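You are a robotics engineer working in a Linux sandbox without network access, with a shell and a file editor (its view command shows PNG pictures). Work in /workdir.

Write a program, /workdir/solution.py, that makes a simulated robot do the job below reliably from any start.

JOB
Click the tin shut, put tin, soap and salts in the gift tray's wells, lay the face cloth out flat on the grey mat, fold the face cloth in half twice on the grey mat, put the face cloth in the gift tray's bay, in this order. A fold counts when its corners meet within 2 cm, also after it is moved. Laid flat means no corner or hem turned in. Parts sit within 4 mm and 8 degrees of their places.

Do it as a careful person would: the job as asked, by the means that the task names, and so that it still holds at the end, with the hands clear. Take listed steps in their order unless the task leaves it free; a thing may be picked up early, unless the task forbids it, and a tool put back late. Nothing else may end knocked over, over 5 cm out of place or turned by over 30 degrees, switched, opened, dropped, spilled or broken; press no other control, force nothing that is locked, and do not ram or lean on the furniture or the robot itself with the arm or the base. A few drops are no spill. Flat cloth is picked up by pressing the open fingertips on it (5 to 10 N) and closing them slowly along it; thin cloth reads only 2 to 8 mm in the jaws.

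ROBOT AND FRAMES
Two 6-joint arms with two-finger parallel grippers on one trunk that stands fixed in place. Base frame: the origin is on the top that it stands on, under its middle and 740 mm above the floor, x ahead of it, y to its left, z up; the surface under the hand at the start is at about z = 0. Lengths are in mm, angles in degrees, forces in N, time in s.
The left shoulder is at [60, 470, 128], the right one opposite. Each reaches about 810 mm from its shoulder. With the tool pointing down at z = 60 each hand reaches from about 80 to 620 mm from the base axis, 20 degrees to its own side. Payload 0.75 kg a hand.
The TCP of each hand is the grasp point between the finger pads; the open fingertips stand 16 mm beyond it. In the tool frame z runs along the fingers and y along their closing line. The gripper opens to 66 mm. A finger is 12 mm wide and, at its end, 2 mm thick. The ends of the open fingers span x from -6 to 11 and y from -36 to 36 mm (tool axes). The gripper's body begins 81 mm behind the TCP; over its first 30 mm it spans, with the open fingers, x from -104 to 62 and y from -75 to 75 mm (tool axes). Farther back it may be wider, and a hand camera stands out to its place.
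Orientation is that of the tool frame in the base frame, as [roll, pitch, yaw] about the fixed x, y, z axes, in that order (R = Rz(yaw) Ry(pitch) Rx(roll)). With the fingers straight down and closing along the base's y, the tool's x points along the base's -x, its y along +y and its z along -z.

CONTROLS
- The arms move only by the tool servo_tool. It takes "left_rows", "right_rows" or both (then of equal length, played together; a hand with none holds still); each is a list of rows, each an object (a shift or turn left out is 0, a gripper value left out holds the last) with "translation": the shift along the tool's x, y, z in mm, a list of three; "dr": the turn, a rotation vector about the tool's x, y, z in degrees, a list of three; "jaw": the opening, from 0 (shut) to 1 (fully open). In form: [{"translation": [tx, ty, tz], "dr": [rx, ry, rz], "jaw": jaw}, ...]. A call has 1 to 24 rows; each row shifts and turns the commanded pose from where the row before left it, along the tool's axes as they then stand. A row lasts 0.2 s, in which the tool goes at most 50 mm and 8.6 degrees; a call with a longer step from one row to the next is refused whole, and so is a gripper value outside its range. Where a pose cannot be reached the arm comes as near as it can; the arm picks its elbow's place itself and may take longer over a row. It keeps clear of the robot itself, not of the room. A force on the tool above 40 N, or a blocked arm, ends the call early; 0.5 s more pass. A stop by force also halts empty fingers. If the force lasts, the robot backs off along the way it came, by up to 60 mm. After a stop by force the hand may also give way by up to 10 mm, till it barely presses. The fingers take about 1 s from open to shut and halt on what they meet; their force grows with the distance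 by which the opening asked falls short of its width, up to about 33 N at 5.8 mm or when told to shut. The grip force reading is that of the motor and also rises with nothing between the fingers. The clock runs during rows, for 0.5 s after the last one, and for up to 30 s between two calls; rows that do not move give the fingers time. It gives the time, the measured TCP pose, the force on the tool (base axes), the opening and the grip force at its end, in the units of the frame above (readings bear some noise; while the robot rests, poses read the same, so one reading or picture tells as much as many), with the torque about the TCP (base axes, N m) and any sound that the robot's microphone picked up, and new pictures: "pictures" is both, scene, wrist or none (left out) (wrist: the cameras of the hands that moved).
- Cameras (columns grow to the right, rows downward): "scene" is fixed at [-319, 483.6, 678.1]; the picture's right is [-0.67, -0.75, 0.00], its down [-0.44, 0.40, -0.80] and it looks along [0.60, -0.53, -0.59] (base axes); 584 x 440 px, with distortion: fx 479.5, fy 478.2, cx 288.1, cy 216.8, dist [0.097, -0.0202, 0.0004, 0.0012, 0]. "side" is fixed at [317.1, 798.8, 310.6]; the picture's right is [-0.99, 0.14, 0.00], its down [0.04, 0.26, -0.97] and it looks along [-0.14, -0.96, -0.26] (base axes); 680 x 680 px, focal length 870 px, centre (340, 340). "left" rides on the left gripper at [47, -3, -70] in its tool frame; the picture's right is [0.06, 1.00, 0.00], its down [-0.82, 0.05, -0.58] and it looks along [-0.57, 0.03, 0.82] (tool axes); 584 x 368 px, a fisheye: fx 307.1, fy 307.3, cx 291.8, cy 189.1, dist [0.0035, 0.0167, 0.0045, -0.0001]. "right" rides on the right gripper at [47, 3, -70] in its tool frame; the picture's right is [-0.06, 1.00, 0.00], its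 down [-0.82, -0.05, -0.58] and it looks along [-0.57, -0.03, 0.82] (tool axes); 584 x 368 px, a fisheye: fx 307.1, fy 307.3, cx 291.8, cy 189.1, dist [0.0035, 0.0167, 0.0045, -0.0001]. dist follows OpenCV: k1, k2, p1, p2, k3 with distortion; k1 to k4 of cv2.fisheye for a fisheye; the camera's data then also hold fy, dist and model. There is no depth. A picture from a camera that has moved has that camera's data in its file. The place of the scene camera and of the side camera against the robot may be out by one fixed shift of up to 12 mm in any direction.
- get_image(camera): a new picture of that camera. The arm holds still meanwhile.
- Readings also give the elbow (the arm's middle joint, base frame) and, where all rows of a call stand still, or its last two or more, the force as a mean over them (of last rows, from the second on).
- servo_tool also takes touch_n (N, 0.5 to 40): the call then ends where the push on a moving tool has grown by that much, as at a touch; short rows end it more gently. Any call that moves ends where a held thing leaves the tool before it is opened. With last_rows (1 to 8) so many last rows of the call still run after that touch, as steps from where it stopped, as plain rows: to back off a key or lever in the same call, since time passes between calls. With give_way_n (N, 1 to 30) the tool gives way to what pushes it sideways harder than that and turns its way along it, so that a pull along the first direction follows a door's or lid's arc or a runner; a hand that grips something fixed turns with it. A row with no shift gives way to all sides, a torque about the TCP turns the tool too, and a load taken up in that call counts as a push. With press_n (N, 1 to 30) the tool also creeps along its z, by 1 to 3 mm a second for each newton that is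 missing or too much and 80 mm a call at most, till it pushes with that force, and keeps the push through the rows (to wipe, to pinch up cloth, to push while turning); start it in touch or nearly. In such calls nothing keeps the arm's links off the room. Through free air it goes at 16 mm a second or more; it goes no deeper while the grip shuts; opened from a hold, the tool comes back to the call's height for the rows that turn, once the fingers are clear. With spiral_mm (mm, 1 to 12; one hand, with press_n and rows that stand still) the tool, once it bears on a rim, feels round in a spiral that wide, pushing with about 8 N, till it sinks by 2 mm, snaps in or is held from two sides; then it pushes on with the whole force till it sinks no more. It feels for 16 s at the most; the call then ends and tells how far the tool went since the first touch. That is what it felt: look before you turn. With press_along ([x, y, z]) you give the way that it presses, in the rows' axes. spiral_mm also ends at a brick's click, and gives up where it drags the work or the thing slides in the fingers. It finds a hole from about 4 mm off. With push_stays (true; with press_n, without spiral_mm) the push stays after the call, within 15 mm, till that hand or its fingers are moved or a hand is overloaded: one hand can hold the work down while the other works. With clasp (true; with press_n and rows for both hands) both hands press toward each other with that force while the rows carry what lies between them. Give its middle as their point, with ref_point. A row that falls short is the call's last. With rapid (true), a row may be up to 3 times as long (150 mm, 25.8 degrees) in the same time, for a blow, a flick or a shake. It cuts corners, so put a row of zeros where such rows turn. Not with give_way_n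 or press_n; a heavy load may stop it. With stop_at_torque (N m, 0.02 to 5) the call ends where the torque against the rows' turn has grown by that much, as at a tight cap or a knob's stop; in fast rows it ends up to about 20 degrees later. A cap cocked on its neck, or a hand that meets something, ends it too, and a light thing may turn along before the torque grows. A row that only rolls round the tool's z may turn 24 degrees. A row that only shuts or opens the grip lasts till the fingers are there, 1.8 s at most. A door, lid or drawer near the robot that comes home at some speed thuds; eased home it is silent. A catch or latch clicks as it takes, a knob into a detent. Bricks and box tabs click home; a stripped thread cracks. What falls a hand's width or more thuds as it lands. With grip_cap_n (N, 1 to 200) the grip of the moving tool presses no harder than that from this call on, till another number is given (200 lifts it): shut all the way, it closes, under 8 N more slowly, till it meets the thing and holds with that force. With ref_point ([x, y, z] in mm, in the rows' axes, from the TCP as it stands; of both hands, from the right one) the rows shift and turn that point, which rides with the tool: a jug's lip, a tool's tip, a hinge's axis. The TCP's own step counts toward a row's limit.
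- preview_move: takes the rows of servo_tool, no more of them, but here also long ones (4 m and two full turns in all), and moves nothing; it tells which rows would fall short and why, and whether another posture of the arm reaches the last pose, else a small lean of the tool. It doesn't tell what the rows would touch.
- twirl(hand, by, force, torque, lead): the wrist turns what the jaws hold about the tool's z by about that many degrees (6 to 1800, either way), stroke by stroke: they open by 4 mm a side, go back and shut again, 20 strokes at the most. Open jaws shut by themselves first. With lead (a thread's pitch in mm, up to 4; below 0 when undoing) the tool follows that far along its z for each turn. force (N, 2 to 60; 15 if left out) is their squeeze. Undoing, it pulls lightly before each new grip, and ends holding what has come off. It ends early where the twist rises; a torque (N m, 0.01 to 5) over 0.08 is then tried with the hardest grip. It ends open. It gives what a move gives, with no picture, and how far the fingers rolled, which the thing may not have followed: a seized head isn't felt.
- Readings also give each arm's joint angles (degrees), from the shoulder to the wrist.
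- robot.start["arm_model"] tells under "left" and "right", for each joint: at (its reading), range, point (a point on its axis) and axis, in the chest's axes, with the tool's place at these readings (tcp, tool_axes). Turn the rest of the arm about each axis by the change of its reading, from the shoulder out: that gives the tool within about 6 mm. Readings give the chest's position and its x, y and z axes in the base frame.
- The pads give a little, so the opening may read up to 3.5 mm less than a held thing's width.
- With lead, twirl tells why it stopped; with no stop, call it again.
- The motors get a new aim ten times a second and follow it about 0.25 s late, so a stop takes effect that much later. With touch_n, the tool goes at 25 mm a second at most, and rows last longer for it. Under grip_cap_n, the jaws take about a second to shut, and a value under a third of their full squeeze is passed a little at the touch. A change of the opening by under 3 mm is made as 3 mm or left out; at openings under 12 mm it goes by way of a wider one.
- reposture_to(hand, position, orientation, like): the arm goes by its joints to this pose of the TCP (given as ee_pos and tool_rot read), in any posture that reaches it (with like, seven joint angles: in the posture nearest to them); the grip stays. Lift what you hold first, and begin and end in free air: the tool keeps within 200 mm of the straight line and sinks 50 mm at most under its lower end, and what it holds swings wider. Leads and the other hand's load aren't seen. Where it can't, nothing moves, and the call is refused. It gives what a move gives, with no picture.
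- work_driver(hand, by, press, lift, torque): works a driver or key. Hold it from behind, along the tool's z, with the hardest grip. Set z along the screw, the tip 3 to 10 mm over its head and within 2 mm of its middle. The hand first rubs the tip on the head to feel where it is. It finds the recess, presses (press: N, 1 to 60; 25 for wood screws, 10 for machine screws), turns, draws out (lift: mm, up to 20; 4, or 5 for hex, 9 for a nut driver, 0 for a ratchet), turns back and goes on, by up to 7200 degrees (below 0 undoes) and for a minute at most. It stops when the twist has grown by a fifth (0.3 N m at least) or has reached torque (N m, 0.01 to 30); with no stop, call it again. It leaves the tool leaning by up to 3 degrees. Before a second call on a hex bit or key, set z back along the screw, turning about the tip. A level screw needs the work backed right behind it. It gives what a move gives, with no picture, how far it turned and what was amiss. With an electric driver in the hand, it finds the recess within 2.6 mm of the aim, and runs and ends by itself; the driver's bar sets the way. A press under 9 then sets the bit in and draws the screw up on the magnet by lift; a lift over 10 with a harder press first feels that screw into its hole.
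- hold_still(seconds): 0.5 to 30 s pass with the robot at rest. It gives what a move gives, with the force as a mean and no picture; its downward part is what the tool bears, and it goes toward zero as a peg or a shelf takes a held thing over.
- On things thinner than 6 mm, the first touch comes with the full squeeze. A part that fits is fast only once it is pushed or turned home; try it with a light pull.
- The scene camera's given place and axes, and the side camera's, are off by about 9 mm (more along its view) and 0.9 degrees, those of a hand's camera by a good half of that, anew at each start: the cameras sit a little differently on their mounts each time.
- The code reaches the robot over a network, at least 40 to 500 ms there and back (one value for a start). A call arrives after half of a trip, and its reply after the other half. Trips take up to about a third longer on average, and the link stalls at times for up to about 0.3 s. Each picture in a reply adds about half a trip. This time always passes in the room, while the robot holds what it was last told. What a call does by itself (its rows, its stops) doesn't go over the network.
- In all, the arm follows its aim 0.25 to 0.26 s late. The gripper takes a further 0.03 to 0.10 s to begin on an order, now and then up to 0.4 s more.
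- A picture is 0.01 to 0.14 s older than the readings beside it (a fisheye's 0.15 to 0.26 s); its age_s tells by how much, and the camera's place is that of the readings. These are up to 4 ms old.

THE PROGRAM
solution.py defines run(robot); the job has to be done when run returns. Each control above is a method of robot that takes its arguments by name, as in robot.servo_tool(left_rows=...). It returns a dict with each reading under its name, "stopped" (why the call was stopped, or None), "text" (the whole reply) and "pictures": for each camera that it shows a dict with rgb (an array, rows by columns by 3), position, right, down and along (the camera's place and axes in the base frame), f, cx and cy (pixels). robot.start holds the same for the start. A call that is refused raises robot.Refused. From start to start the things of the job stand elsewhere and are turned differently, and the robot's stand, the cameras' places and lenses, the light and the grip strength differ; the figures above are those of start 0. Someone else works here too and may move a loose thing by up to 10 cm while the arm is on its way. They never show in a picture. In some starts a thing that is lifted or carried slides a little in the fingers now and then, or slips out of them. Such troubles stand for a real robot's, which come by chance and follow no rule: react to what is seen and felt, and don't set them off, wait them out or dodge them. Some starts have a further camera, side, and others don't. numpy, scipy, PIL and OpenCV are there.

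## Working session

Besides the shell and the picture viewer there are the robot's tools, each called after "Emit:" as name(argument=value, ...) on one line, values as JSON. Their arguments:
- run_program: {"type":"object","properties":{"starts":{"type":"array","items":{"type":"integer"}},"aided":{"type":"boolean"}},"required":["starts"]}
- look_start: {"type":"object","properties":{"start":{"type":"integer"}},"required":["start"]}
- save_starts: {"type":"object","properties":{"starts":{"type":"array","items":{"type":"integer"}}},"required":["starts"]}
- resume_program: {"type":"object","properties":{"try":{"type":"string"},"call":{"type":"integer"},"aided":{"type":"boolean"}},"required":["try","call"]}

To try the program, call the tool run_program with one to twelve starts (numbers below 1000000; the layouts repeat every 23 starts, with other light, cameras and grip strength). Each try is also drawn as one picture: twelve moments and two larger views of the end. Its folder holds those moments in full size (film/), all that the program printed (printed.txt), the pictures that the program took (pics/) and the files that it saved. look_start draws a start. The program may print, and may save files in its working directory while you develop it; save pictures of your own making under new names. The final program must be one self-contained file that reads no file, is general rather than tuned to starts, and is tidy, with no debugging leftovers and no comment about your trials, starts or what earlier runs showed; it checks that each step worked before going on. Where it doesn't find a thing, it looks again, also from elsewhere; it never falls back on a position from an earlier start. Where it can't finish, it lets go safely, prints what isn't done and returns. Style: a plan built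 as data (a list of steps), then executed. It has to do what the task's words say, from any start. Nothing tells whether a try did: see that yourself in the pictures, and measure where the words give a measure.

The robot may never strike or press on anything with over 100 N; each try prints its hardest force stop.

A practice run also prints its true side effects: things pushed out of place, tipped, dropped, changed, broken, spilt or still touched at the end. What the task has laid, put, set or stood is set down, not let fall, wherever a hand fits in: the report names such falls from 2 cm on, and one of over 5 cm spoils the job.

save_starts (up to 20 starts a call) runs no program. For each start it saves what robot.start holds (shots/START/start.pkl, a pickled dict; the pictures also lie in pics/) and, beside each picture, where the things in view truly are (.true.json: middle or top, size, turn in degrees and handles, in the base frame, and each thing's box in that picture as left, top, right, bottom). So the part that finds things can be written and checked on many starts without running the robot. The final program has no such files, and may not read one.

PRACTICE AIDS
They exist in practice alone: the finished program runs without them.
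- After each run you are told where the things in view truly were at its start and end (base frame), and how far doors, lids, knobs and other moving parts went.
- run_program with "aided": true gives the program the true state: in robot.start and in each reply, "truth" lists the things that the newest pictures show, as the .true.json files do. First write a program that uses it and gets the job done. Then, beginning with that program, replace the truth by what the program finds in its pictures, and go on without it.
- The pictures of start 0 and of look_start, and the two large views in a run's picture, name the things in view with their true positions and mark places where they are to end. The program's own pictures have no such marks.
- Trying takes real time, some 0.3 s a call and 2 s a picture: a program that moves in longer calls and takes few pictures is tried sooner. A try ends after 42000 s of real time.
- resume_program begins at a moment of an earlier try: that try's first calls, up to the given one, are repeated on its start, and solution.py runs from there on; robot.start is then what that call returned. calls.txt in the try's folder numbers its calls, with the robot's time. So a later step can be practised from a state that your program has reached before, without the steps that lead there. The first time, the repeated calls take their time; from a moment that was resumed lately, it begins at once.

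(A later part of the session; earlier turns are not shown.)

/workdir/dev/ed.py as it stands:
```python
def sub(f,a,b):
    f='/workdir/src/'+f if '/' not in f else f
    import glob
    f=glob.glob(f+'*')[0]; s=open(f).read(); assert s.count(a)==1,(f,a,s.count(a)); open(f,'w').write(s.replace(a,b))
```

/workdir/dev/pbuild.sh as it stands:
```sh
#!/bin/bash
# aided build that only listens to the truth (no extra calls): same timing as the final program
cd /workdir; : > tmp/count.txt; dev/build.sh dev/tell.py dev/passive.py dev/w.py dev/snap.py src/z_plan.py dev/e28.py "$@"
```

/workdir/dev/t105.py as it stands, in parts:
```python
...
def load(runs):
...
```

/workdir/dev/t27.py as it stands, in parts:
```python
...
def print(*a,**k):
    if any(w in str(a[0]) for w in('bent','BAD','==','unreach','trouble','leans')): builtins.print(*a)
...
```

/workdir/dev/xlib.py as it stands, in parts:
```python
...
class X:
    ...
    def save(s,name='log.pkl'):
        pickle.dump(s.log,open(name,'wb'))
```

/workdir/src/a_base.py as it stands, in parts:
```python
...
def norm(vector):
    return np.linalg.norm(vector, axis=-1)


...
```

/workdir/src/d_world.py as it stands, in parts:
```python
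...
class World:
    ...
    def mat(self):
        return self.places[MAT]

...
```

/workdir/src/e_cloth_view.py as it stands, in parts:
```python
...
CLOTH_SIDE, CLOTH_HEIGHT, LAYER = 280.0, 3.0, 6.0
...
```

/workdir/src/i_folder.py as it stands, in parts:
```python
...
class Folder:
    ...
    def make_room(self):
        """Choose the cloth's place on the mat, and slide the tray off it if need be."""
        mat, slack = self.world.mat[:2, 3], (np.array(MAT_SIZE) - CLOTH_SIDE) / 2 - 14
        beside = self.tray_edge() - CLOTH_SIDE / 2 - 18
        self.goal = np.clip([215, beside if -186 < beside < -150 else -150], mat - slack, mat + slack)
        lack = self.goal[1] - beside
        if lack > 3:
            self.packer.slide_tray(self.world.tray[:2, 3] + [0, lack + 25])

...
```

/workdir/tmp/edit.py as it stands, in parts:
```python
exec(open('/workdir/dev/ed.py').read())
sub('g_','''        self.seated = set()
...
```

```bash
cd /workdir && cat src/e_cloth_view.py; sed -n 1,130p src/h_hands.py
```

```text
# ---------------------------------------------------------------- the cloth in pictures

CLOTH_SIDE, CLOTH_HEIGHT, LAYER = 280.0, 3.0, 6.0


def fit_line(points):
    """A point on the best line, its direction (first point to last) and the points' scatter."""
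    middle = points.mean(0)
    _, spread, axes = np.linalg.svd(points - middle, full_matrices=False)
    return middle, axes[0] * np.sign(axes[0] @ (points[-1] - points[0])), spread[1] / math.sqrt(len(points))


def meeting(point_a, way_a, point_b, way_b):
    return point_a + way_a * ((point_b - point_a) @ across(way_b)) / (way_a @ across(way_b) + 1e-9)


class Corner:
    """A corner of the cloth's outline; `flaw` is small for a true corner that lies flat."""

    def __init__(self, point, inward, angle, flaw):
        self.point, self.inward, self.angle, self.flaw = point, inward, angle, flaw

    def inside(self, depth):
        return self.point + depth * heading(self.inward)


def outside_polygon(points, polygon):
    """How far each point lies outside a polygon; below 0 inside it."""
    polygon = np.asarray(polygon, np.float32)
    return np.array([-cv2.pointPolygonTest(polygon, (float(x), float(y)), True) for x, y in points])


class Sheet:
    """The four-sided figure that fits an outline where it is `shown`. Its corners: far right, far left, near left,
    near right."""

    def __init__(self, outline, shown=slice(None)):
        corners = cv2.boxPoints(cv2.minAreaRect(outline.astype(np.float32))).astype(float)
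        corners = np.array(sorted(corners, key=lambda corner: (bearing(corner - corners.mean(0)) + 90) % 360))
        for reach in (16, 6, 4):
            lines = [self.edge(outline[shown], a, b, reach) for a, b in zip(corners, np.roll(corners, -1, 0))]
            corners = np.array([meeting(*lines[k - 1], *lines[k]) for k in range(4)])
        self.corners, self.middle = corners, corners.mean(0)
        self.sides = norm(np.roll(corners, -1, 0) - corners)
        self.ahead = unit(corners[0] + corners[1] - corners[2] - corners[3])
        self.size = np.array([self.sides[1::2].mean(), self.sides[::2].mean()])
        self.misfit = max(np.abs(outside_polygon(outline[shown], corners)).max(initial=0),
                          outside_polygon(corners, outline).max() - 2)

    @staticmethod
    def edge(outline, start, end, reach):
        way = unit(end - start)
        share = (outline - start) @ way / norm(end - start)
        near = (np.abs((outline - start) @ across(way)) < reach) & (np.abs(share - 0.5) < 0.44)
        return fit_line(outline[near][np.argsort(share[near])])[:2] if near.sum() > 12 else (start, way)

    def corner(self, index):
        return Corner(self.corners[index], bearing(self.middle - self.corners[index]), 90.0, 0.0)


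class ClothView:
    """The cloth's outline on the table, anticlockwise in steps of 2 mm, from one picture."""

    STEP = 2.0

    def __init__(self, camera, z=CLOTH_HEIGHT, surely=False):
        self.camera, self.clear = camera, clear_mask(camera.rgb, 3, surely)
        self.outline, self.open = np.zeros((0, 2)), np.zeros(0, bool)
        red, green, blue = np.moveaxis(cv2.GaussianBlur(camera.rgb, (0, 0), 0.8).astype(int), -1, 0)
        pink, glare = cloth_mask(camera.rgb), (red > 240) & (blue > 185) & (green - blue < 24)
        labels, _ = ndimage.label(pink | glare)
        patches = []
        for label in np.flatnonzero(np.bincount(labels[pink], minlength=1) > 300):
            pixels = np.argwhere(pink & (labels == label))[:, ::-1]
            middle = camera.on_plane(pixels.mean(0), z)
            if -120 < middle[0] < 620 and abs(middle[1]) < 750:
                patches.append((labels == label) & hull_mask(pixels, pink.shape))
        self.mask = ndimage.binary_fill_holes(max(patches, key=np.sum)) if patches else None
        if patches:
            self.trace(z)

    def trace(self, z):
        fine = cv2.resize(cv2.GaussianBlur(self.mask.astype(np.float32), (0, 0), 0.6), None, fx=3, fy=3)
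        contours, _ = cv2.findContours((fine > 0.5).astype(np.uint8), cv2.RETR_EXTERNAL, cv2.CHAIN_APPROX_NONE)
        pixels = ndimage.gaussian_filter1d((max(contours, key=len)[:, 0] - 1) / 3, 2, axis=0, mode="wrap")
        points = self.camera.on_plane(pixels, z)[:, :2]
        free = sample(self.clear.astype(np.uint8), pixels, 0) > 0
        if cv2.contourArea(points.astype(np.float32), True) < 0:
            points, free = points[::-1], free[::-1]
        along = np.r_[0, np.cumsum(np.minimum(norm(np.diff(points, axis=0)), 10))]
        marks = np.arange(0, along[-1], self.STEP)
        self.outline = np.stack([np.interp(marks, along, values) for values in points.T], -1)
        self.open = np.interp(marks, along, free) > 0.99

    @property
    def whole(self):
        return len(self.open) > 0 and self.open.mean() > 0.99

    @property
    def sheet(self):
        return Sheet(self.outline, ndimage.minimum_filter1d(self.open, 11, mode="wrap"))

    @property
    def area(self):
        return cv2.contourArea(self.outline.astype(np.float32)) if len(self.outline) else 0.0

    @property
    def middle(self):
        moments = cv2.moments(self.outline.astype(np.float32))
        return np.array([moments["m10"], moments["m01"]]) / moments["m00"]

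    def front(self, way, depth):
        """The point `depth` inside the outline, straight that way from its middle."""
        ray = self.middle + np.outer(np.arange(0, 260, 2.0), way)
        return ray[max(np.flatnonzero(outside_polygon(ray, self.outline) < -depth), default=0)]

    def corner_near(self, corner, legs, reach=45.0):
        """The corner expected near that point, whose two edges run about along `legs`; None if it does not show."""
        if not len(self.outline):
            return None
        normals = across(unit(np.roll(self.outline, -2, 0) - np.roll(self.outline, 2, 0)))
        ways = unit(legs)
        edges = [self.outline[self.open & (normals @ other > 0.85)] for other in ways[::-1]]
        shifts = np.arange(-reach, reach + 1, 3.0)
        best = (0.0, None)
        for angle in range(-16, 17, 2):
            axes = ways @ turn([0, 0, angle])[:2, :2].T
            votes = []
            for edge, order, length in zip(edges, (1, -1), norm(legs)):
                along, off = ((edge - corner) @ np.linalg.inv(axes[::order])).T
                within = (along > shifts[:, None] + 12) & (along < shifts[:, None] + length)
                votes.append(within @ np.exp(-((off[:, None] - shifts) / 3) ** 2))
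            score = votes[0] * votes[1].T
            if score.max() > best[0]:
                best = (score.max(), corner + shifts[list(np.unravel_index(score.argmax(), score.shape))] @ axes, axes)
        if best[0] < 40:
            return None
        _, corner, axes = best
        lines = []
        for edge, way, length in zip(edges, axes, norm(legs)):
            along = (edge - corner) @ way
            near = (np.abs((edge - corner) @ across(way)) < 4) & (along > 0) & (along < length)
            points = edge[near][np.argsort(along[near])]
            lines.append(fit_line(points)[:2] if np.ptp(along[near]) > 35 else (points.mean(0), way))
        return meeting(*lines[0], *lines[1])

    def full_square(self):
        """The corners of the square that the cloth would cover if it lay open."""
        best = (-1.0, None)
        for angle in range(90):
            axes = np.array([heading(angle), heading(angle + 90)])
            local = self.outline @ axes.T
            ends = np.array([np.percentile(local, 2, 0) + CLOTH_SIDE / 2, np.percentile(local, 98, 0) - CLOTH_SIDE / 2])
            for x, y in np.ndindex(2, 2):
                centre = np.array([ends[x, 0], ends[y, 1]])
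                score = np.exp(-(outside_box(local, centre, (CLOTH_SIDE, CLOTH_SIDE)) / 4) ** 2).sum()
                if score > best[0]:
                    best = (score, box_corners(centre, (CLOTH_SIDE, CLOTH_SIDE)) @ axes)
        return best[1]

    def corners(self, leg=34):
        """The outline's sharp corners, the best first."""
        count, far, near = len(self.outline), round(leg / self.STEP), 3
        if count < 4 * far:
            return []
        before, after = (unit(np.roll(self.outline, shift, 0) - self.outline) for shift in (7, -7))
        bend = np.where((across(after) * before).sum(1) > 0, (before * after).sum(1), -1)
        found = []
        for index in np.flatnonzero((bend > -0.62) & (bend == ndimage.maximum_filter1d(bend, 13, mode="wrap"))):
            legs = [(index + way * np.arange(near, far + 1)) % count for way in (-1, 1)]
            if not self.open[(index + np.arange(-10, 11)) % count].all():
                continue
            legs = [leg[np.logical_and.accumulate(self.open[leg])] for leg in legs]
            (point_a, way_a, scatter_a), (point_b, way_b, scatter_b) = (fit_line(self.outline[leg]) for leg in legs)
            point = meeting(point_a, way_a, point_b, way_b)
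            angle = math.degrees(math.acos(np.clip(way_a @ way_b, -1, 1)))
            flaw = abs(angle - 90) / 10 + scatter_a + scatter_b + norm(self.outline - point).min() / 2
            found.append(Corner(point, bearing(way_a + way_b), angle, flaw))
        return sorted(found, key=lambda corner: corner.flaw)


# ---------------------------------------------------------------- cloth moves

class Hem:
    """One hand's part in a fold. It takes the hem `inset` from a corner, one finger beyond the hem, and turns it
    over till that corner lies `bias` off the lying one. Both come with their neighbours along their hems."""

    DEPTH, GAP, DRAG, RISE, LEAN, OPEN = 46.0, 60.0, 25.0, 85.0, 45, 40.0
    FLAP, EDGE, SKIM = {1: (0.2, 53.0), 2: (0.15, 39.0)}, {1: 3.0, 2: 15.0}, 3.0

    def __init__(self, arm, corners, lying, inset, layers, bias=(0.0, 0.0), twist=0.0, length=CLOTH_SIDE):
        self.arm, self.inset, self.layers, self.bias, self.length = arm, inset, layers, bias, length
        self.corner, self.along = corners[0], unit(corners[1] - corners[0])
        self.lying, self.lying_along = lying[0], unit(lying[1] - lying[0])
        self.side = np.sign(across(self.along) @ (self.lying - self.corner))
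        self.way = across(self.along) * self.side
        self.twist = twist + wrap(bearing(self.lying_along) - bearing(self.along))
        self.tilt = self.end_tilt = self.lean = 0.0
        self.taut = None

    def upright(self):
        point = self.corner + self.along * self.inset + self.way * (self.DEPTH - self.GAP / 2)
        yaw = bearing(self.along if self.layers == 1 else -self.along)
        return stance(point, 0, self.arm.facing(point, yaw), self.along * self.tilt)

    def grip(self, height=0.0):
        """The pose for the pinch, leaning so that one finger meets the cloth as the other meets the mat."""
        back = -self.along * height * math.tan(math.radians(self.tilt))
        return swung(shifted(self.upright(), back, height), self.way * (2 + 2.5 * self.layers))

    def drawn(self, draw):
        return shifted(self.upright(), -self.way * draw, LAYER * self.layers + 6)

    def follow(self, corner):
        """Take the lying corner where it is seen. A strip that one hand draws has swung about that hand."""
        if self.layers > 1:
            swing = (self.lying - corner) @ self.along / ((corner - self.taut[:2]) @ self.way)
            self.twist += self.side * math.degrees(swing)
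        self.lying = corner

    def end(self):
        """Where to let go. The flap in the jaws grows with what the taut cloth lacks of its length."""
        flap = np.polyval(self.FLAP[self.layers], self.length - (self.lying - self.taut[:2]) @ self.way)
        along = heading(bearing(self.along) + self.twist)
        point = self.lying + self.bias + along * self.inset - across(along) * self.side * flap
        height = LAYER * (self.layers + 1) + self.OPEN / 2 * math.sin(math.radians(self.lean))
        return stance(point, height, self.taut[3] + self.twist, along * self.end_tilt)

    def arc(self, tenths):
        """Poses along the way over. At the top the fingers keep out of the camera's line to the lying corner;
        then they come to lean so that the flap falls forward."""
        end, aside = self.end(), -self.along * (4 + self.end_tilt / 2) * (self.layers > 1)
        return [swung(self.taut + (end - self.taut) * (1 - math.cos(angle)) / 2
                      + np.r_[0, 0, self.RISE, 0, aside] * math.sin(angle),
                      -self.way * self.lean * np.clip(angle - math.pi / 2, 0, 1))
                for angle in np.multiply(tenths, math.pi / 10)]

    def release(self):
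        """The poses by which the open fingers draw out from under the flap."""
        end = self.arc([10])[0]
        out = end - np.r_[50 * tool_frame(end)[:3, 2], 0, 0, 0]
        return [out, swung(shifted(out, up=30), self.way * self.lean)]

    def wipe(self):
        """The poses by which shut fingertips sweep over the flap, just above it, to push out what stands in a ridge."""
        along, end = heading(bearing(self.along) + self.twist), self.end()
        point = self.lying + self.bias + along * 25
        return [np.r_[point - across(along) * self.side * back, 2 * LAYER * self.layers + up, end[3:]]
                for back, up in ((85, 35), (85, self.SKIM + 5), (80, self.SKIM), (10, self.SKIM), (10, 40))]

    def trial(self, changes):
        other = copy.copy(self)
        vars(other).update(changes)
        return other

    def first_poses(self, draw):
        return [shifted(self.drawn(draw), up=35), self.drawn(draw), self.grip(), self.grip(60)]

    def last_poses(self):
        return self.release() + self.arc((10, 9, 8, 6, 4, 2)) + self.wipe()[::3] * (self.layers > 1)

    def after(self, draw):
        """The hem as it should be after that draw."""
        return self.trial({"taut": self.drawn(draw), "lying": self.lying - self.way * (draw + self.DRAG)})


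class Hands:
    """The ways of looking at, sliding, pinching and laying cloth."""

    VIEWS = ((470, 150, -20), (520, -150, -20), (520, 90, -20), (540, -90, -20), (540, 0, -20))
    LEAST_GAP = {1: 2.5, 2: 5.2, 4: 7.5}  # by the number of layers in the jaws
    STARTS = [{"tilt": tilt} for tilt in sorted(range(-36, 37, 4), key=abs)]
    ENDS = [{"lean": lean, "end_tilt": tilt}
            for lean in range(Hem.LEAN, -1, -5) for tilt in sorted(range(-24, 25, 4), key=abs)]

    def __init__(self, world):
        self.world, self.rig = world, world.rig
        self.left, self.right = world.arms

    def glance(self, arm, point, distance, twist, tilt, height):
        """The cloth in two pictures from one pose, the fingers open and shut, each filling in the other."""
        self.world.park(self.left if arm is self.right else self.right)
        camera = self.world.look(arm, point, distance, twist, tilt, 25)
        if camera is None:
            return None
        self.rig.stay([arm], 6, jaw=0, pictures="wrist")
        shut = self.world.camera(arm)
        darker = cv2.GaussianBlur(brightness(camera.rgb) - brightness(shut.rgb), (0, 0), 1.5) > 30
        hidden = ndimage.binary_dilation(ndimage.binary_opening(darker, iterations=2), iterations=4)
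        shut.rgb = np.where(hidden[..., None], camera.rgb, shut.rgb)
        return ClothView(shut, height)

    def view(self, arm, point, height=CLOTH_HEIGHT, scale=1.0):
        """The most complete view that can be had of the cloth near a point; None if it does not show."""
        best = None
        for distance, twist, tilt in self.VIEWS:
            view = self.glance(arm, point, distance * scale, twist, tilt, height)
            if view is None or view.area < 3000:
                if best is None and view is not None:
                    return None
                continue
            print("   view", view.middle, "area %.2f" % (view.area / CLOTH_SIDE ** 2), "open %.2f" % view.open.mean())  # DEBUG
            best = view if best is None or view.open.mean() > best.open.mean() else best
            if view.whole:
                break
            point = view.middle
        return best

    def fits(self, arm, pose, room=20):
```

```bash
cd /workdir && grep -n -i "mast\|MAT_SIZE" src/*.py | cut -c1-200; ls runs/083_start502 runs/083_start502/film; python3 - <<'E'
import json,glob
for s in range(0,23):
    fs=glob.glob(f'shots/{s}/pics/*scene.true.json')+glob.glob(f'shots/{s}/*scene.true.json')
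    if not fs: continue
    t=json.load(open(fs[0]))
    t=t if isinstance(t,list) else t.get('things',t)
    for o in t:
        if 'mat' in o['name']: print(s,o.get('middle') or o.get('top'),o.get('size'),o.get('turn'))
E
```

```text
src/c_edges.py:224:MAT_SIZE = (380, 360)
src/c_edges.py:229:MAT = Outline(box_edge((0, 0), MAT_SIZE, 6), 0.0, warmth, 180)
src/d_world.py:11:    """How far a hand at this pose stays from the mast and the arms' bases."""
src/d_world.py:13:    mast = norm(points[:, :2] + np.outer(np.maximum(points[:, 2] - 80, 0), [0.3, 0]))
src/d_world.py:14:    room = (mast - np.interp(points[:, 2], [60, 75, 95, 110], [50, 35, 35, 24])).min()
src/i_folder.py:28:        mat, slack = self.world.mat[:2, 3], (np.array(MAT_SIZE) - CLOTH_SIDE) / 2 - 14
src/i_folder.py:90:        return outside_box(carry(inverse(self.world.mat), raised(sheet.corners, 0)), (0, 0), MAT_SIZE).max()
src/i_folder.py:223:        """Draw the strip to the right, where the hand that folds it has room to lean clear of the mast and the tray."""
src/i_folder.py:225:        left_y = max(self.LEFT_Y, self.world.mat[1, 3] - MAT_SIZE[1] / 2 + 205)
runs/083_start502:
calls.txt
film
film.png
log.pkl
pics
printed.txt
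snap_6.pkl
snap_7.pkl
snap_8.pkl
snap_9.pkl
solution.py
trace.txt

runs/083_start502/film:
00_0s.png
01_46s.png
02_76s.png
03_117s.png
04_171s.png
05_248s.png
06_314s.png
07_437s.png
08_610s.png
09_798s.png
10_886s.png
11_992s.png
0 [185.0, -160.0, 0.0] [360.0, 380.0] None
1 [185.0, -110.0, 0.0] [360.0, 380.0] None
2 [185.0, -110.0, 0.0] [360.0, 380.0] None
3 [185.0, -210.0, 0.0] [360.0, 380.0] None
4 [185.0, -210.0, 0.0] [360.0, 380.0] None
5 [185.0, -60.0, 0.0] [360.0, 380.0] None
6 [185.0, -110.0, 0.0] [360.0, 380.0] None
7 [185.0, -210.0, 0.0] [360.0, 380.0] None
8 [185.0, -160.0, 0.0] [360.0, 380.0] None
9 [185.0, -210.0, 0.0] [360.0, 380.0] None
10 [185.0, -110.0, 0.0] [360.0, 380.0] None
11 [185.0, -210.0, 0.0] [360.0, 380.0] None
12 [185.0, -210.0, 0.0] [360.0, 380.0] None
13 [185.0, -210.0, 0.0] [360.0, 380.0] None
14 [185.0, -110.0, 0.0] [360.0, 380.0] None
15 [185.0, -110.0, 0.0] [360.0, 380.0] None
16 [185.0, -110.0, 0.0] [360.0, 380.0] None
17 [185.0, -210.0, 0.0] [360.0, 380.0] None
18 [185.0, -160.0, 0.0] [360.0, 380.0] None
19 [135.0, -160.0, 0.0] [360.0, 380.0] None
```

```bash
cd /workdir && grep -n "sheet\|place\|draw\|view\|^!" runs/083_start502/trace.txt | sed -n 1,60p | cut -c1-200; ls runs/083_start502/pics | head -100 | tr '\n' ' '; sed -n 1,60p src/d_world.py
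```

```text
1:! V 0
110:!  sits the tin 0.98 [ 0.9 -0.3  1.6] 0.0
138:!  sits the soap 0.97 [ 1.  -1.1  2.4] -0.0
166:!  sits the salts 0.92 [ 2.1 -0.7  3.3] 0.0
168:! step lay 210
172:   view [ 296.9 -495.9] area 0.33 open 1.00
182:   view [ 365.3 -190.1] area 0.65 open 1.00
184:!  sheet 0.65 [310. 292. 222. 157.] 56.7 True <0.66 [106 267 274 221]>
197:   view [ 260.8 -114.8] area 0.91 open 0.81
201:   view [ 266.2 -104.3] area 0.99 open 1.00
203:!  sheet 0.99 [278. 281. 281. 275.] 7.1 True <1.00 [270 275 274 272]>
204:!  place [-93. -45.] 17 110
216:   view [ 229.3 -135.6] area 0.99 open 0.91
220:   view [ 229.1 -135.2] area 0.99 open 1.00
222:!  sheet 0.99 [279. 277. 280. 280.] 3.4 True <1.00 [275 274 276 277]>
223:!  place [-56. -15.] 3 43
224:!  draw [ 109. -167.] [-63. -17.]
234:   view [ 174.8 -151.9] area 1.00 open 1.00
236:!  sheet 1.00 [276. 280. 281. 279.] 16.5 True <0.99 [274 270 264 276]>
238:!  draw [ 296. -185.] [104. -28.]
248:   view [ 269.9 -173.7] area 1.00 open 1.00
249:!  draw [ 146. -140.] [-39.  10.]
258:   view [ 240.2 -165.6] area 1.00 open 1.00
260:!  sheet 1.00 [276. 280. 287. 277.] 3.3 True <1.00 [274 272 276 276]>
261:!  place [-67.  16.] 3 57
262:!  draw [ 122. -169.] [-75.  -2.]
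271:   view [ 171.5 -164.9] area 1.01 open 0.98
275:   view [ 171.8 -165.6] area 1.01 open 0.99
277:!  sheet 1.01 [278. 281. 282. 285.] 14.8 True <1.00 [274 270 269 276]>
279:!  draw [ 297. -258.] [ 85. -63.]
288:   view [ 248.3 -220.5] area 1.01 open 1.00
289:!  draw [ 121. -127.] [-8.  6.]
298:   view [ 247.8 -217.6] area 0.99 open 1.00
300:!  sheet 0.99 [279. 280. 279. 277.] 3.4 True <1.00 [275 276 276 277]>
301:!  place [-74.  68.] 2 67
302:!  draw [ 173. -100.] [-56.  89.]
311:   view [ 197.3 -131.2] area 1.00 open 1.00
313:!  sheet 1.00 [284. 302. 278. 302.] 26.3 True <1.00 [272 277 276 276]>
315:!  draw [314. -57.] [45. 29.]
325:   view [ 236.5 -107.5] area 1.01 open 1.00
326:!  draw [ 117. -184.] [-76. -48.]
335:   view [ 170.4 -150.9] area 1.00 open 0.98
339:   view [ 170.6 -150.5] area 1.00 open 0.98
343:   view [ 169.9 -151.1] area 1.01 open 0.99
344:! could not lay the face cloth out flat: the face cloth would not lie flat
351:   view [ 170.  -151.3] area 1.00 open 0.99
355:   view [ 170.2 -150.1] area 1.00 open 0.95
359:   view [ 169.6 -151.2] area 1.01 open 0.99
361:! step lay 610
364:   view [ 162.8 -147.7] area 1.00 open 0.79
368:   view [ 170.6 -150.5] area 1.00 open 0.98
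372:   view [ 170.8 -150.5] area 1.00 open 1.00
374:!  sheet 1.00 [277. 281. 279. 282.] 18.2 True <0.99 [274 273 260 276]>
378:!  swing [296. -23.] [190. -35.]
388:   view [ 154.6 -158.1] area 0.88 open 0.96
392:   view [ 155.6 -158.1] area 0.88 open 0.99
394:!  sheet 0.88 [266. 232. 285. 291.] 31.1 True <0.87 [277 272 178 276]>
396:!  draw [244. -89.] [169. 133.]
405:   view [303.1 -42.9] area 0.97 open 1.00
406:!  draw [ 199. -125.] [-157. -124.]
000_left.json 000_left.png 000_right.json 000_right.png 000_scene.json 000_scene.png 000_side.json 000_side.png 002_left.json 002_left.png 004_left.json 004_left.png 005_left.json 005_left.png 007_left.json 007_left.png 008_left.json 008_left.png 010_right.json 010_right.png 011_right.json 011_right.png 013_right.json 013_right.png 014_right.json 014_right.png 019_right.json 019_right.png 026_left.json 026_left.png 027_left.json 027_left.png 029_left.json 029_left.png 030_left.json 030_left.png 032_left.json 032_left.png 033_left.json 033_left.png 038_left.json 038_left.png 039_left.json 039_left.png 041_left.json 041_left.png 057_left.json 057_left.png 059_left.json 059_left.png 063_left.json 063_left.png 065_left.json 065_left.png 074_left.json 074_left.png 075_left.json 075_left.png 077_left.json 077_left.png 081_left.json 081_left.png 082_left.json 082_left.png 093_left.json 093_left.png 095_left.json 095_left.png 096_left.json 096_left.png 101_left.json 101_left.png 102_left.json 102_left.png 112_left.json 112_left.png 114_right.json 114_right.png 116_right.json 116_right.png 124_right.json 124_right.png 125_right.json 125_right.png 136_right.json 136_right.png 137_right.json 137_right.png 140_right.json 140_right.png 141_right.json 141_right.png 153_right.json 153_right.png 154_right.json 154_right.png 156_right.json 156_right.png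 157_right.json 157_right.png 

# ---------------------------------------------------------------- looking and calibrating

HAND_POINTS = np.array([[x, y, z] for x, y, z in (
    (3, -36, 12), (3, 36, 12), (3, -50, -45), (3, 50, -45), (25, -75, -85), (25, 75, -85), (-25, -75, -85),
    (-25, 75, -85), (62, 0, -85), (-104, -25, -95), (-104, 25, -95), (-104, 0, -140), (0, 0, -140), (0, 0, -200))])


def room_for_hand(pose, bases):
    """How far a hand at this pose stays from the mast and the arms' bases."""
    points = carry(tool_frame(pose), HAND_POINTS)
    mast = norm(points[:, :2] + np.outer(np.maximum(points[:, 2] - 80, 0), [0.3, 0]))
    room = (mast - np.interp(points[:, 2], [60, 75, 95, 110], [50, 35, 35, 24])).min()
    for base in bases:
        room = min(room, (norm(points[:, :2] - base) - np.where(points[:, 2] < 25, 112, 78)).min())
    return room


def room_between(first, second):
    """How far two hands at these poses stay from each other."""
    way = unit(first[:2] - second[:2])
    near, far = (carry(tool_frame(pose), HAND_POINTS)[:, :2] @ way for pose in (second, first))
    return far.min() - near.max()


class Sighting:
    """A shape seen by a hand's camera, with the arm's readings at that moment."""

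    def __init__(self, arm, thing, fit, play):
        self.arm, self.thing, self.local = arm, thing, fit.local
        self.joints, self.read = arm.joints, arm.read
        spread = 0.36 * np.linalg.inv(fit.information + np.diag([1e-3] * 3 + [1e-2] * 3))
        spread += np.diag(np.repeat(play, 3) ** 2)
        self.whiten = np.linalg.cholesky(np.linalg.inv(spread)).T


class World:
    """Where tray and mat are, and the arms' calibration against them."""

    def __init__(self, rig):
        self.rig = rig
        self.arms = (rig.left, rig.right)
        self.places = {}
        self.sightings = []

    @property
    def tray(self):
        return self.places[TRAY]

    @property
    def mat(self):
        return self.places[MAT]

    def can_stand(self, arm, pose, room=15):
        return room_for_hand(pose, [other.base for other in self.arms]) > room and arm.reaches(pose)

    def headroom(self, pose):
        """How far the hand's body stays above the tray and the filled wells."""
        points = carry(inverse(self.tray) @ tool_frame(pose), HAND_POINTS[2:])
```

View /workdir/runs/083_start502/film/07_437s.png

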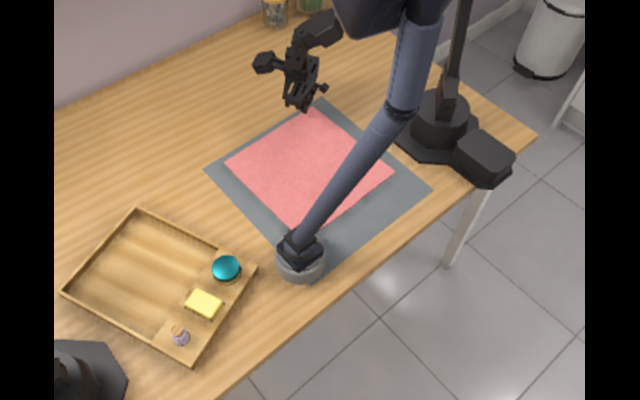

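```bash
cd /workdir && ls runs/083_start502/pics | grep png | sed -n 48,200p | tr '\n' ' '; sed -n 130,299p src/h_hands.py
```

```text
154_right.png 156_right.png 157_right.png 167_right.png 168_right.png 177_right.png 178_right.png 186_right.png 187_right.png 195_right.png 196_right.png 198_right.png 199_right.png 207_right.png 208_right.png 216_right.png 217_right.png 225_right.png 226_right.png 234_right.png 235_right.png 243_right.png 244_right.png 246_right.png 248_right.png 250_right.png 251_right.png 257_right.png 258_right.png 260_right.png 261_right.png 263_right.png 264_right.png 266_right.png 267_right.png 269_right.png 270_right.png 272_right.png 273_right.png 282_right.png 283_right.png 285_right.png 286_right.png 294_right.png 295_right.png 303_right.png 304_right.png 306_right.png 307_right.png 314_right.png 315_right.png 325_right.png 326_right.png 328_right.png 329_right.png 338_right.png 339_right.png 341_right.png 342_right.png 347_left.png 347_right.png 352_left.png 352_right.png 356_left.png 356_right.png 358_right.png 359_right.png 368_right.png 369_right.png 371_right.png 376_right.png 380_right.png 383_right.png 385_right.png 386_right.png 387_left.png 390_left.png 400_left.png 402_left.png     def fits(self, arm, pose, room=20):
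        return self.world.headroom(pose) > 0.3 * room and self.world.can_stand(arm, pose, room)

    def leaned(self, arm, pose, axis=None, most=45):
        """The pose with the least added lean that suits the arm, along `axis` if given; None if there is none."""
        ways = [heading(arm.outward(pose) + more) for more in (0, 45, -45, 90, -90, 135, -135, 180)]
        for lean in range(0, most + 1, 3):
            for way in (ways if axis is None else [axis, -axis])[:None if lean else 1]:
                candidate = pose + np.r_[0, 0, 0, 0, way * lean]
                if self.fits(arm, candidate):
                    return candidate
        return None

    def reach(self, arm, pose, axis=None):
        found = self.leaned(arm, pose, axis)
        if found is None:
            print("! unreachable", arm.side, pose)  # DEBUG
            raise Trouble("the face cloth is out of the " + arm.side + " hand's reach")
        return found

    def come_down(self, poses, gap, height):
        """Bring the fingertips from above to `height` over their poses."""
        if len(poses) == 1:
            self.world.park(self.left if self.right in poses else self.right)
        return all(self.world.travel(arm, self.reach(arm, shifted(pose, up=60)), jaw=gap, rest=0)
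                   for arm, pose in sorted(poses.items(), key=lambda item: item[0] is self.left)) and all(
            self.rig.move({arm: [shifted(pose, up=up)] for arm, pose in poses.items()}, speed=70, rest=0)
            for up in (height + 8, height))

    def rise(self, arms):
        paths = {}
        for arm in arms:
            above = shifted(arm.goal, up=50)
            suited = self.leaned(arm, above) if self.fits(arm, arm.goal) else None
            paths[arm] = [above if suited is None else suited]
        self.rig.move(paths, speed=120, rest=0)

    def slide(self, strokes, force=4.0, height=9):
        """Press shut fingertips on the cloth and draw it along; `strokes` gives each arm's line of points."""
        for apart in (8, 16, 24, 32):
            paths = {}
            for arm, points in strokes.items():
                side = 1 if arm is self.right else -1
                poses = [stance(point, 0, 90 * side, (-6, apart * side)) if len(strokes) > 1
                         else stance(point, 0, arm.outward(np.mean(points, 0))) for point in points]
                paths[arm] = np.array([self.reach(arm, pose) for pose in poses])
            if len(paths) == 1 or min(room_between(*poses) for poses in zip(*paths.values())) > 15:
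                break
        else:
            raise Trouble("the hands have no room side by side")
        if self.come_down({arm: path[0] for arm, path in paths.items()}, 0, height):
            run = np.r_[0, np.cumsum(np.max([norm(np.diff(path[:, :2], axis=0)) for path in paths.values()], 0) + 1)]
            marks = np.r_[np.linspace(0, run[-1], int(np.clip(run[-1] / 18, 3, 16)) + 1)[1:], run[-1]]
            self.rig.play({arm: [None] * 7 + [shifted(np.array([np.interp(mark, run, values) for values in path.T]),
                                                      up=height) for mark in marks]
                           for arm, path in paths.items()}, press_n=force)
        self.rise(strokes)

    def pinch(self, grips, layers, height, force, gap):
        """Press the open fingertips down from `height` over their poses and close them slowly on all the layers."""
        down = np.mean([-tool_frame(pose)[2, :3] for pose in grips.values()], 0)
        if all(self.rig.move({arm: [shifted(pose, up=up)] for arm, pose in grips.items()}, speed=70, rest=0)
               for up in (height + 9, height)):
            for still in (7, 3, 3):
                gaps = {arm: min(arm.gap, gap) * np.r_[np.ones(still), 2 / 3, 1 / 3, 0] for arm in grips}
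                if self.rig.stay(grips, still + 4, jaw=gaps, press_n=force, press_along=unit(down).tolist()):
                    break
        if not self.holds(grips, layers):
            raise Trouble("the face cloth was not caught in all its layers")

    def holds(self, arms, layers=1):
        return all(self.LEAST_GAP[layers] < arm.gap < 30 and arm.grip > 2 for arm in arms)

    def carry(self, paths, speed, **options):
        arrived = self.rig.move(paths, speed=speed, **options)
        if not self.holds(paths):
            raise Trouble("the face cloth slipped from the fingers")
        if not arrived:
            raise Trouble("the hand was held up on its way with the face cloth")

    def suit(self, hems, options, poses):
        """Give each hem one of the earliest options whose poses suit its arm and keep the hands apart."""
        fitting = []
        for hem in hems:
            trials = ((rank, option, poses(hem.trial(option))) for rank, option in enumerate(options))
            suited = (trial for trial in trials if all(self.fits(hem.arm, pose) for pose in trial[2]))
            fitting.append(list(islice(suited, 6)))
        for choice in sorted(product(*fitting), key=lambda choice: sum(rank ** 2 for rank, _, _ in choice)):
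            if len(hems) == 1 or min(map(room_between, choice[0][2], choice[1][2])) > 35:
                for hem, (_, option, _) in zip(hems, choice):
                    vars(hem).update(option)
                return True
        return False

    def lay_out_moves(self, hems, draw):
        """Tilt the hands as little, and lean them at the end as far, as may be; the draw, cut short if need be."""
        for draw in np.r_[np.arange(draw, 10, -12), 10]:
            if (self.suit(hems, self.STARTS, lambda hem: hem.first_poses(draw))
                    and self.suit(hems, self.ENDS, lambda hem: hem.after(draw).last_poses())):
                return draw
        raise Trouble("there is no room to fold the face cloth")

    def close_view(self, arm, height):
        """The cloth in the newest picture, from close by; what is dark beyond and between the fingertips is shadow."""
        camera = self.world.camera(arm)
        tips = camera.pixels(carry(arm.true_tool(), TIP + np.outer([-1, 1], [0, arm.gap / 2, 0])))
        rows, columns = np.indices(camera.rgb.shape[:2])
        between = np.abs(columns - tips[:, 0].mean()) < np.ptp(tips[:, 0]) / 2 - 15
        return ClothView(camera, height, between | (rows < tips[:, 1].min() - 20))

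    def sight_corner(self, hem, corner, legs):
        found = self.close_view(hem.arm, Hem.EDGE[hem.layers]).corner_near(corner, legs)
        print("!  corner", None if found is None else (found - corner).round(1))  # DEBUG
        return found

    def aim(self, hems):
        """From the top of the arc, see where the lying corners are; a cloth that has swung round lands askew."""
        seen = [self.sight_corner(hem, hem.lying, (hem.lying_along * 90, -hem.way * 70)) for hem in hems]
        if all(corner is not None for corner in seen):
            swing = (seen[0] - hems[0].lying - seen[-1] + hems[-1].lying) @ hems[0].way
            for hem in hems:
                hem.bias = hem.bias - hems[0].along * 0.36 * np.clip(swing, -14, 14)
        for hem, corner in zip(hems, seen):
            if corner is not None:
                hem.follow(corner)
        if not all(self.fits(hem.arm, pose, 8) for hem in hems for pose in hem.last_poses()):
            self.suit(hems, self.ENDS, Hem.last_poses)
            print("!  resuit", [(h.lean, h.end_tilt) for h in hems])  # DEBUG

    def turn_over(self, hems, draw):
        """Pinch the hems, draw the cloth taut, carry them over onto the lying corners and let the flaps fall."""
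        rig, arms, layers = self.rig, [hem.arm for hem in hems], hems[0].layers
        draw = self.lay_out_moves(hems, draw)
        print("!  plan", round(draw), [(h.tilt, h.lean, h.end_tilt) for h in hems], uv(self, hems[0].way, hems[0].lying))  # DEBUG
        if self.left not in arms:
            self.world.park(self.left)
        for hem in hems[::-1]:
            self.world.travel(hem.arm, hem.grip(60), jaw=Hem.GAP, rest=0)
        rig.move({hem.arm: [hem.grip(45)] for hem in hems}, speed=70, rest=2, pictures="wrist")
        for hem in hems:
            hem.corner = self.sight_corner(hem, hem.corner, (hem.along * 90, hem.way * 60))
            if hem.corner is None:
                raise Trouble("the face cloth is not where it was")
        self.pinch({hem.arm: hem.grip() for hem in hems}, layers, LAYER * layers + 3, 6, Hem.GAP)
        print("!  took", [arm.gap for arm in arms], [(hem.arm.pose() - hem.grip())[:3].round() for hem in hems], uv(self, hems[0].way, hems[0].lying))  # DEBUG
        closer = (hems[-1].grip() - hems[0].grip() - arms[-1].pose() + arms[0].pose())[:2] @ hems[0].along
        for hem in hems:
            hem.inset += closer / 2
        self.carry({hem.arm: [hem.drawn(3), hem.drawn(draw)] for hem in hems}, 70)
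        for hem in hems:
            hem.taut = np.r_[hem.arm.pose()[:3], hem.arm.goal[3:]]
            hem.lying = hem.lying - hem.way * (draw + Hem.DRAG)
        print("!  taut", [hem.taut[:3].round(1) for hem in hems], uv(self, hems[0].way, hems[0].lying))  # DEBUG
        self.carry({hem.arm: hem.arc(range(1, 6)) for hem in hems}, 90, rest=2, pictures="wrist")
        self.aim(hems)
        print("!  apex", ["%.1f" % (hem.length - (hem.lying - hem.taut[:2]) @ hem.way) for hem in hems], uv(self, hems[0].way, hems[0].lying))  # DEBUG
        self.carry({hem.arm: hem.arc(range(6, 10)) for hem in hems}, 80, rest=0)
        self.carry({hem.arm: hem.arc([10]) for hem in hems}, 60)
        print("!  down", [(arm.pose() - arm.goal)[:3].round() for arm in arms], uv(self, hems[0].way, hems[0].lying))  # DEBUG
        rig.stay(arms, 3, jaw=Hem.OPEN)
        print("!  open", uv(self, hems[0].way, hems[0].lying))  # DEBUG
        rig.move({hem.arm: hem.release() for hem in hems}, speed=70, rest=2, pictures="wrist")
        print("!  done", uv(self, hems[0].way, hems[0].lying), tell(self, hems[0].way))  # DEBUG

    def wipe(self, hem):
        poses = hem.wipe()
        self.rig.go(hem.arm, *poses[:2], speed=80, jaw=0)
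        self.rig.go(hem.arm, *poses[2:4], speed=50)
        self.rig.go(hem.arm, poses[4], speed=80, rest=4, jaw=FULL_GAP, pictures="wrist")
        print("!  wiped", uv(self, hem.way, hem.lying), tell(self, hem.way))  # DEBUG
```

```bash
cd /workdir && grep '^!' runs/083_start479/trace.txt | grep -v sits | head -20 | cut -c1-200; for r in runs/08[13]_start*; do s=${r##*start}; echo $r $((s%23)) $(grep -c '^!  sheet' $r/trace.txt); done; python3 - <<'E'
import json,glob
for r in glob.glob('/workdir/runs/072_start2[012]'):
    print(r, open(r+'/printed.txt').read()[:300])
E
```

```text
! V 2
! again the soap
! step lay 217
!  sheet 0.71 [255. 285. 276. 194.] 31.0 True <0.74 [124 270 274 276]>
!  sheet 0.98 [275. 277. 279. 279.] 3.3 True <0.99 [275 275 277 278]>
!  place [-55.  -0.] 1 40
!  draw [ 108. -150.] [-63.  -0.]
!  sheet 0.97 [272. 278. 278. 279.] 5.7 True <0.99 [275 269 267 277]>
!  place [-1. -1.] 0 -11
!  plan 91 [(12, 45, 4), (4, 45, 8)] 2,-277,3 -273,-269,4 -276,0,3 -9,0,4
!  corner [ 0.9 -0. ]
!  corner [-1.4  3.9]
!  took [4.0, 8.1] [array([-7., -5.,  5.]), array([-4.,  2.,  4.])] -21,-280,3 -263,-264,6 -258,-9,10 -21,-1,4
!  taut [array([392.8, -40. ,   5.6]), array([ 390.5, -254.8,   10.1])] 0,-277,3 -244,-266,13 -241,-5,11 -3,1,4
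!  corner [-0.8  0.7]
!  corner [0.7 3. ]
!  apex ['40.1', '40.6'] -1,-278,3 -153,-268,105 -156,-1,97 -4,0,4
!  down [array([ 2.,  1., -0.]), array([ 1.,  0., -0.])] -1,-278,3 -58,-262,36 -60,0,33 -4,0,4
!  open -1,-278,3 -8,-259,45 -23,0,41 -4,0,4
!  done 0,-278,3 8,-266,12 -14,7,13 -4,0,5 <0.52 [ 17 274  15 278]>
runs/081_start429 15 2
runs/081_start450 13 2
runs/081_start451 14 3
runs/081_start452 15 2
runs/081_start453 16 2
runs/081_start454 17 3
runs/081_start455 18 2
runs/081_start456 19 7
runs/081_start457 20 5
runs/081_start458 21 3
runs/081_start459 22 3
runs/081_start460 0 2
runs/083_start445 8 2
runs/083_start468 8 2
runs/083_start477 17 2
runs/083_start479 19 3
runs/083_start480 20 2
runs/083_start483 0 2
runs/083_start484 1 2
runs/083_start491 8 2
runs/083_start500 17 2
runs/083_start502 19 14
runs/083_start503 20 5
runs/083_start514 8 2
/workdir/runs/072_start22 
/workdir/runs/072_start20 
/workdir/runs/072_start21 
```

```bash
cd /workdir && grep -n '^!' runs/081_start456/trace.txt | grep -v sits | head -24 | cut -c1-160; grep '^!' runs/081_start458/trace.txt | grep -v sits | head -10 | cut -c1-160; sed -n 300,316p runs/083_start502/trace.txt | cut -c1-150; python3 - <<'E'
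from PIL import Image
ims=[Image.open(f'/workdir/runs/083_start502/pics/{n}_right.png') for n in (167,168,225,226)]
W=Image.new('RGB',(1168,736))
for i,im in enumerate(ims): W.paste(im,((i%2)*584,(i//2)*368))
W.save('/workdir/tmp/v19.png')
E
```

```text
1:! V 2 pin
167:! step lay 232
188:!  sheet 0.73 [266. 287. 278. 192.] 34.1 True <0.75 [127 270 274 275]>
207:!  sheet 0.99 [278. 276. 281. 281.] 4.1 True <1.00 [275 276 277 278]>
208:!  place [-61.  -3.] 2 48
209:!  draw [ 115. -153.] [-69.  -4.]
225:!  sheet 0.99 [273. 279. 278. 284.] 14.0 True <0.99 [275 269 265 276]>
227:!  draw [ 282. -266.] [ 76. -82.]
237:!  draw [ 132. -104.] [-20.  22.]
248:!  sheet 0.98 [280. 275. 281. 275.] 4.1 True <1.00 [277 277 277 276]>
249:!  place [-57.  56.] 0 41
250:!  draw [157. -84.] [-43.  73.]
269:!  sheet 1.00 [282. 308. 282. 308.] 32.8 True <1.00 [275 277 277 276]>
271:!  draw [ 253. -259.] [ 34. -65.]
282:!  draw [157. -73.] [-46.  89.]
301:!  sheet 1.00 [282. 266. 311. 411.] 129.7 True <1.00 [274 277 275 272]>
303:!  draw [  93. -231.] [-47. -65.]
326:!  sheet 0.99 [280. 275. 282. 280.] 6.2 True <0.99 [276 275 253 275]>
327:!  place [25. 20.] 3 -22
330:!  plan 129 [(24, 45, 4), (0, 45, 8)] 6,-280,3 -270,-270,4 -269,5,3 -16,-5,3
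334:!  corner [-3.1 -0.6]
335:!  corner [-1.6  4.6]
340:!  took [4.2, 8.1] [array([-4., -5.,  5.]), array([-5., -1.,  3.])] -16,-281,3 -262,-266,7 -254,-5,7 -16,-5,3
343:!  taut [array([404.3, -72.7,   7.7]), array([ 389.7, -295.9,   10.3])] 5,-278,3 -241,-267,14 -232,-1,10 8,-1,3
! V 5 pin
! step lay 201
!  sheet 0.72 [247. 288. 278. 205.] 29.0 True <0.74 [127 268 273 274]>
!  sheet 1.00 [279. 279. 283. 280.] 3.7 True <1.00 [275 274 277 277]>
!  place [-63.  -3.] 1 54
!  draw [ 113. -153.] [-70.  -4.]
!  sheet 0.99 [275. 279. 280. 283.] 8.4 True <1.00 [274 268 263 276]>
!  place [-0.  0.] 1 -13
!  plan 100 [(12, 45, 4), (0, 45, 8)] -4,-278,3 -278,-262,4 -276,6,3 -13,-2,9
!  corner [-2.7 -3.2]
!  sheet 0.99 [279. 280. 279. 277.] 3.4 True <1.00 [275 276 276 277]>
!  place [-74.  68.] 2 67
!  draw [ 173. -100.] [-56.  89.]
#179 t478.2 w427 R [ 177.2 -100.8   75.8] F[0. 1. 3.] g0.0/23  
#180 t479.6 w428 R [176.7 -99.   31.4] F[0. 0. 3.] g0.0/23  
#181 t480.4 w428 R [175.8 -98.8  24. ] F[0. 2. 3.] g0.0/23  
#182 t483.6 w434 R [126.3 -10.4  18.3] F[  0. -10.   6.] g0.0/23  
#183 t484.8 w436 R [123.2 -11.4  58.7] F[ 0.  0. -4.] g0.0/23  
#184 t490.3 w438 R [ 208.3 -124.7  391.9] F[ 0.  0. -4.] g65.5/0  
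#185 t491.1 w439 R [ 208.  -121.3  389.4] F[-1. -5. -4.] g65.5/0 ['right'] 
#186 t494.0 w441 R [ 208.4 -119.9  389.2] F[-1. -2. -1.] g0.0/23 ['right'] 
   view [ 197.3 -131.2] area 1.00 open 1.00
   cloth [[64, -276, 3], [336, -269, 4], [326, 8, 3], [50, 0, 4]] 1.0 6.0
!  sheet 1.00 [284. 302. 278. 302.] 26.3 True <1.00 [272 277 276 276]>
   corners [(array([  68., -277.]), 48, 2.1), (array([331.,  12.]), -135, 2.3), (array([ 341., -269.]), 137, 2.5)]
!  draw [314. -57.] [45. 29.]
#187 t499.6 w444 R [318.6 -57.8 124.6] F[-5. -8. -1.] g0.0/24  
```

View /workdir/tmp/v19.png

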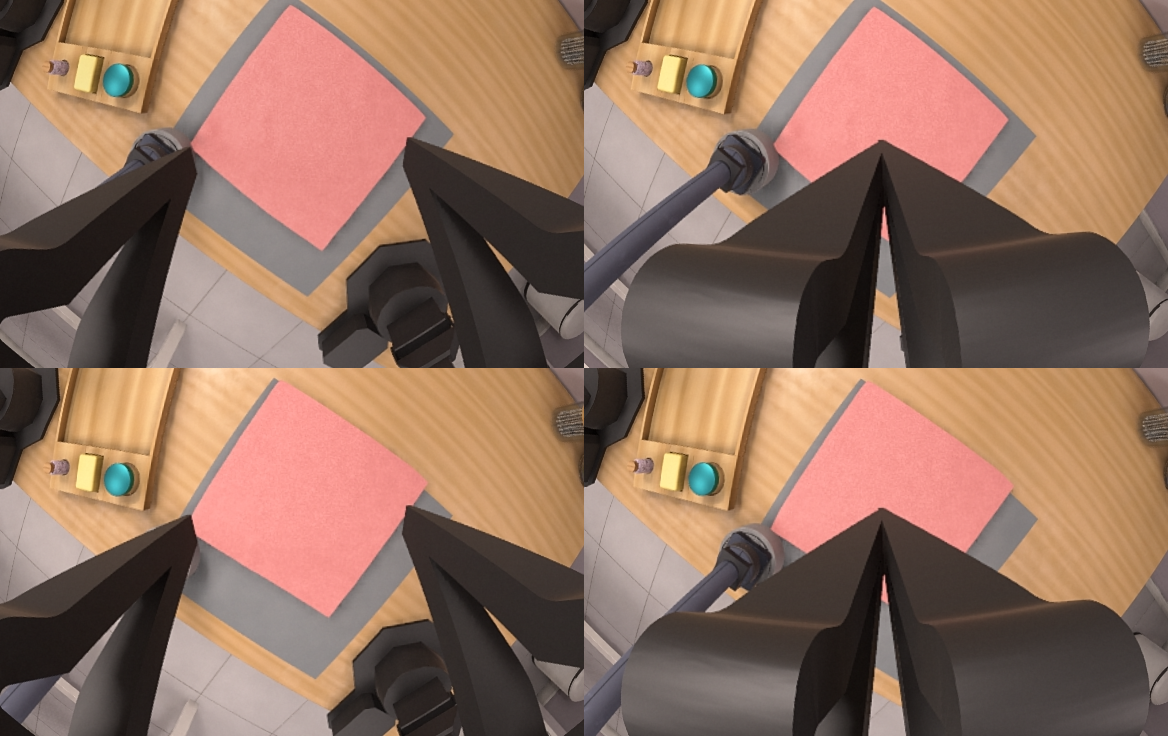

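```bash
cd /workdir && python3 - <<'E'
exec(open('/workdir/dev/ed.py').read())
sub('i_', '''        """Choose the cloth's place on the mat, and slide the tray off it if need be."""''', '''        """Choose the cloth's place on the mat, clear of the mast's foot, and slide the tray off it if need be."""''')
sub('i_', '''mat - slack, mat + slack)
        lack =''', '''mat - slack, mat + slack)
        if norm(self.goal + [-CLOTH_SIDE / 2, CLOTH_SIDE / 2]) < 55:
            self.goal[1] = mat[1] - slack[1]
        lack =''')
E
cat src/z_plan.py; dev/pbuild.sh; python3 -c "
print([(s,s%23) for s in (525,548,571,594,617,640,527,550,573,596,619,642)])"
```

```text
# ---------------------------------------------------------------- the plan

Step = namedtuple("Step", "name action mend", defaults=[None])
MOST_MENDS = 4
UNREADABLE = (ValueError, ArithmeticError, IndexError, cv2.error)  # raised by a picture with too little in it


def plan(world):
    """The steps in their order. After a trouble, a step's `mend` tells which action to go on from."""
    packer = Packer(world)
    folder = Folder(world, packer)
    return [
        Step("find the gift tray and the grey mat", world.survey),
        Step("click the tin shut", packer.shut_tin),
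        Step("put the tin in its well", partial(packer.fill_well, SHUT_TIN)),
        Step("put the soap in its well", partial(packer.fill_well, SOAP)),
        Step("put the salts in their well", partial(packer.fill_well, SALTS)),
        Step("make room on the mat", folder.make_room),
        Step("lay the face cloth out flat", folder.lay_flat, folder.next_action),
        Step("fold the face cloth in half", folder.fold_once, folder.next_action),
        Step("fold the face cloth in half again", folder.fold_twice, folder.next_action),
        Step("put the face cloth in the bay", folder.pack, folder.next_action),
        Step("have the gift tray where it stood", packer.put_tray_back),
        Step("have the face cloth still folded", folder.inspect),
    ]


def clear_hands(world):
    """Set down whatever is held, let go, and take both hands up and away."""
    rig = world.rig
    for arm in world.arms:
        if arm.gap > 2 and arm.grip > 2:
            rig.go(arm, shifted(arm.goal, up=min(8 - arm.goal[2], 0)), touch_n=12)
            rig.stay([arm], 3, jaw=min(arm.gap + 30, FULL_GAP))
        if arm.goal[2] < 90:
            rig.go(arm, world.within_reach(arm, shifted(arm.goal, up=95 - arm.goal[2])), speed=100)
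    for arm in world.arms[::-1]:
        world.travel(arm, world.rest_pose(arm))


def run(robot):
    world = World(Rig(robot))
    steps = plan(world)
    index, mends, troubled = 0, 0, False
    while index < len(steps):
        try:
            if troubled:
                index = [step.action for step in steps].index(steps[index].mend())
            steps[index].action()
            index, troubled = index + 1, False
        except (Trouble, robot.Refused, *UNREADABLE) as trouble:
            print("! could not " + steps[index].name + ":", trouble)
            clear_hands(world)
            mends, troubled = mends + 1, True
            if steps[index].mend is None or mends > MOST_MENDS or isinstance(trouble, DeadEnd):
                print("! not done:", "; ".join(step.name for step in steps[index:]))
                return
    clear_hands(world)
[(525, 19), (548, 19), (571, 19), (594, 19), (617, 19), (640, 19), (527, 21), (550, 21), (573, 21), (596, 21), (619, 21), (642, 21)]
```

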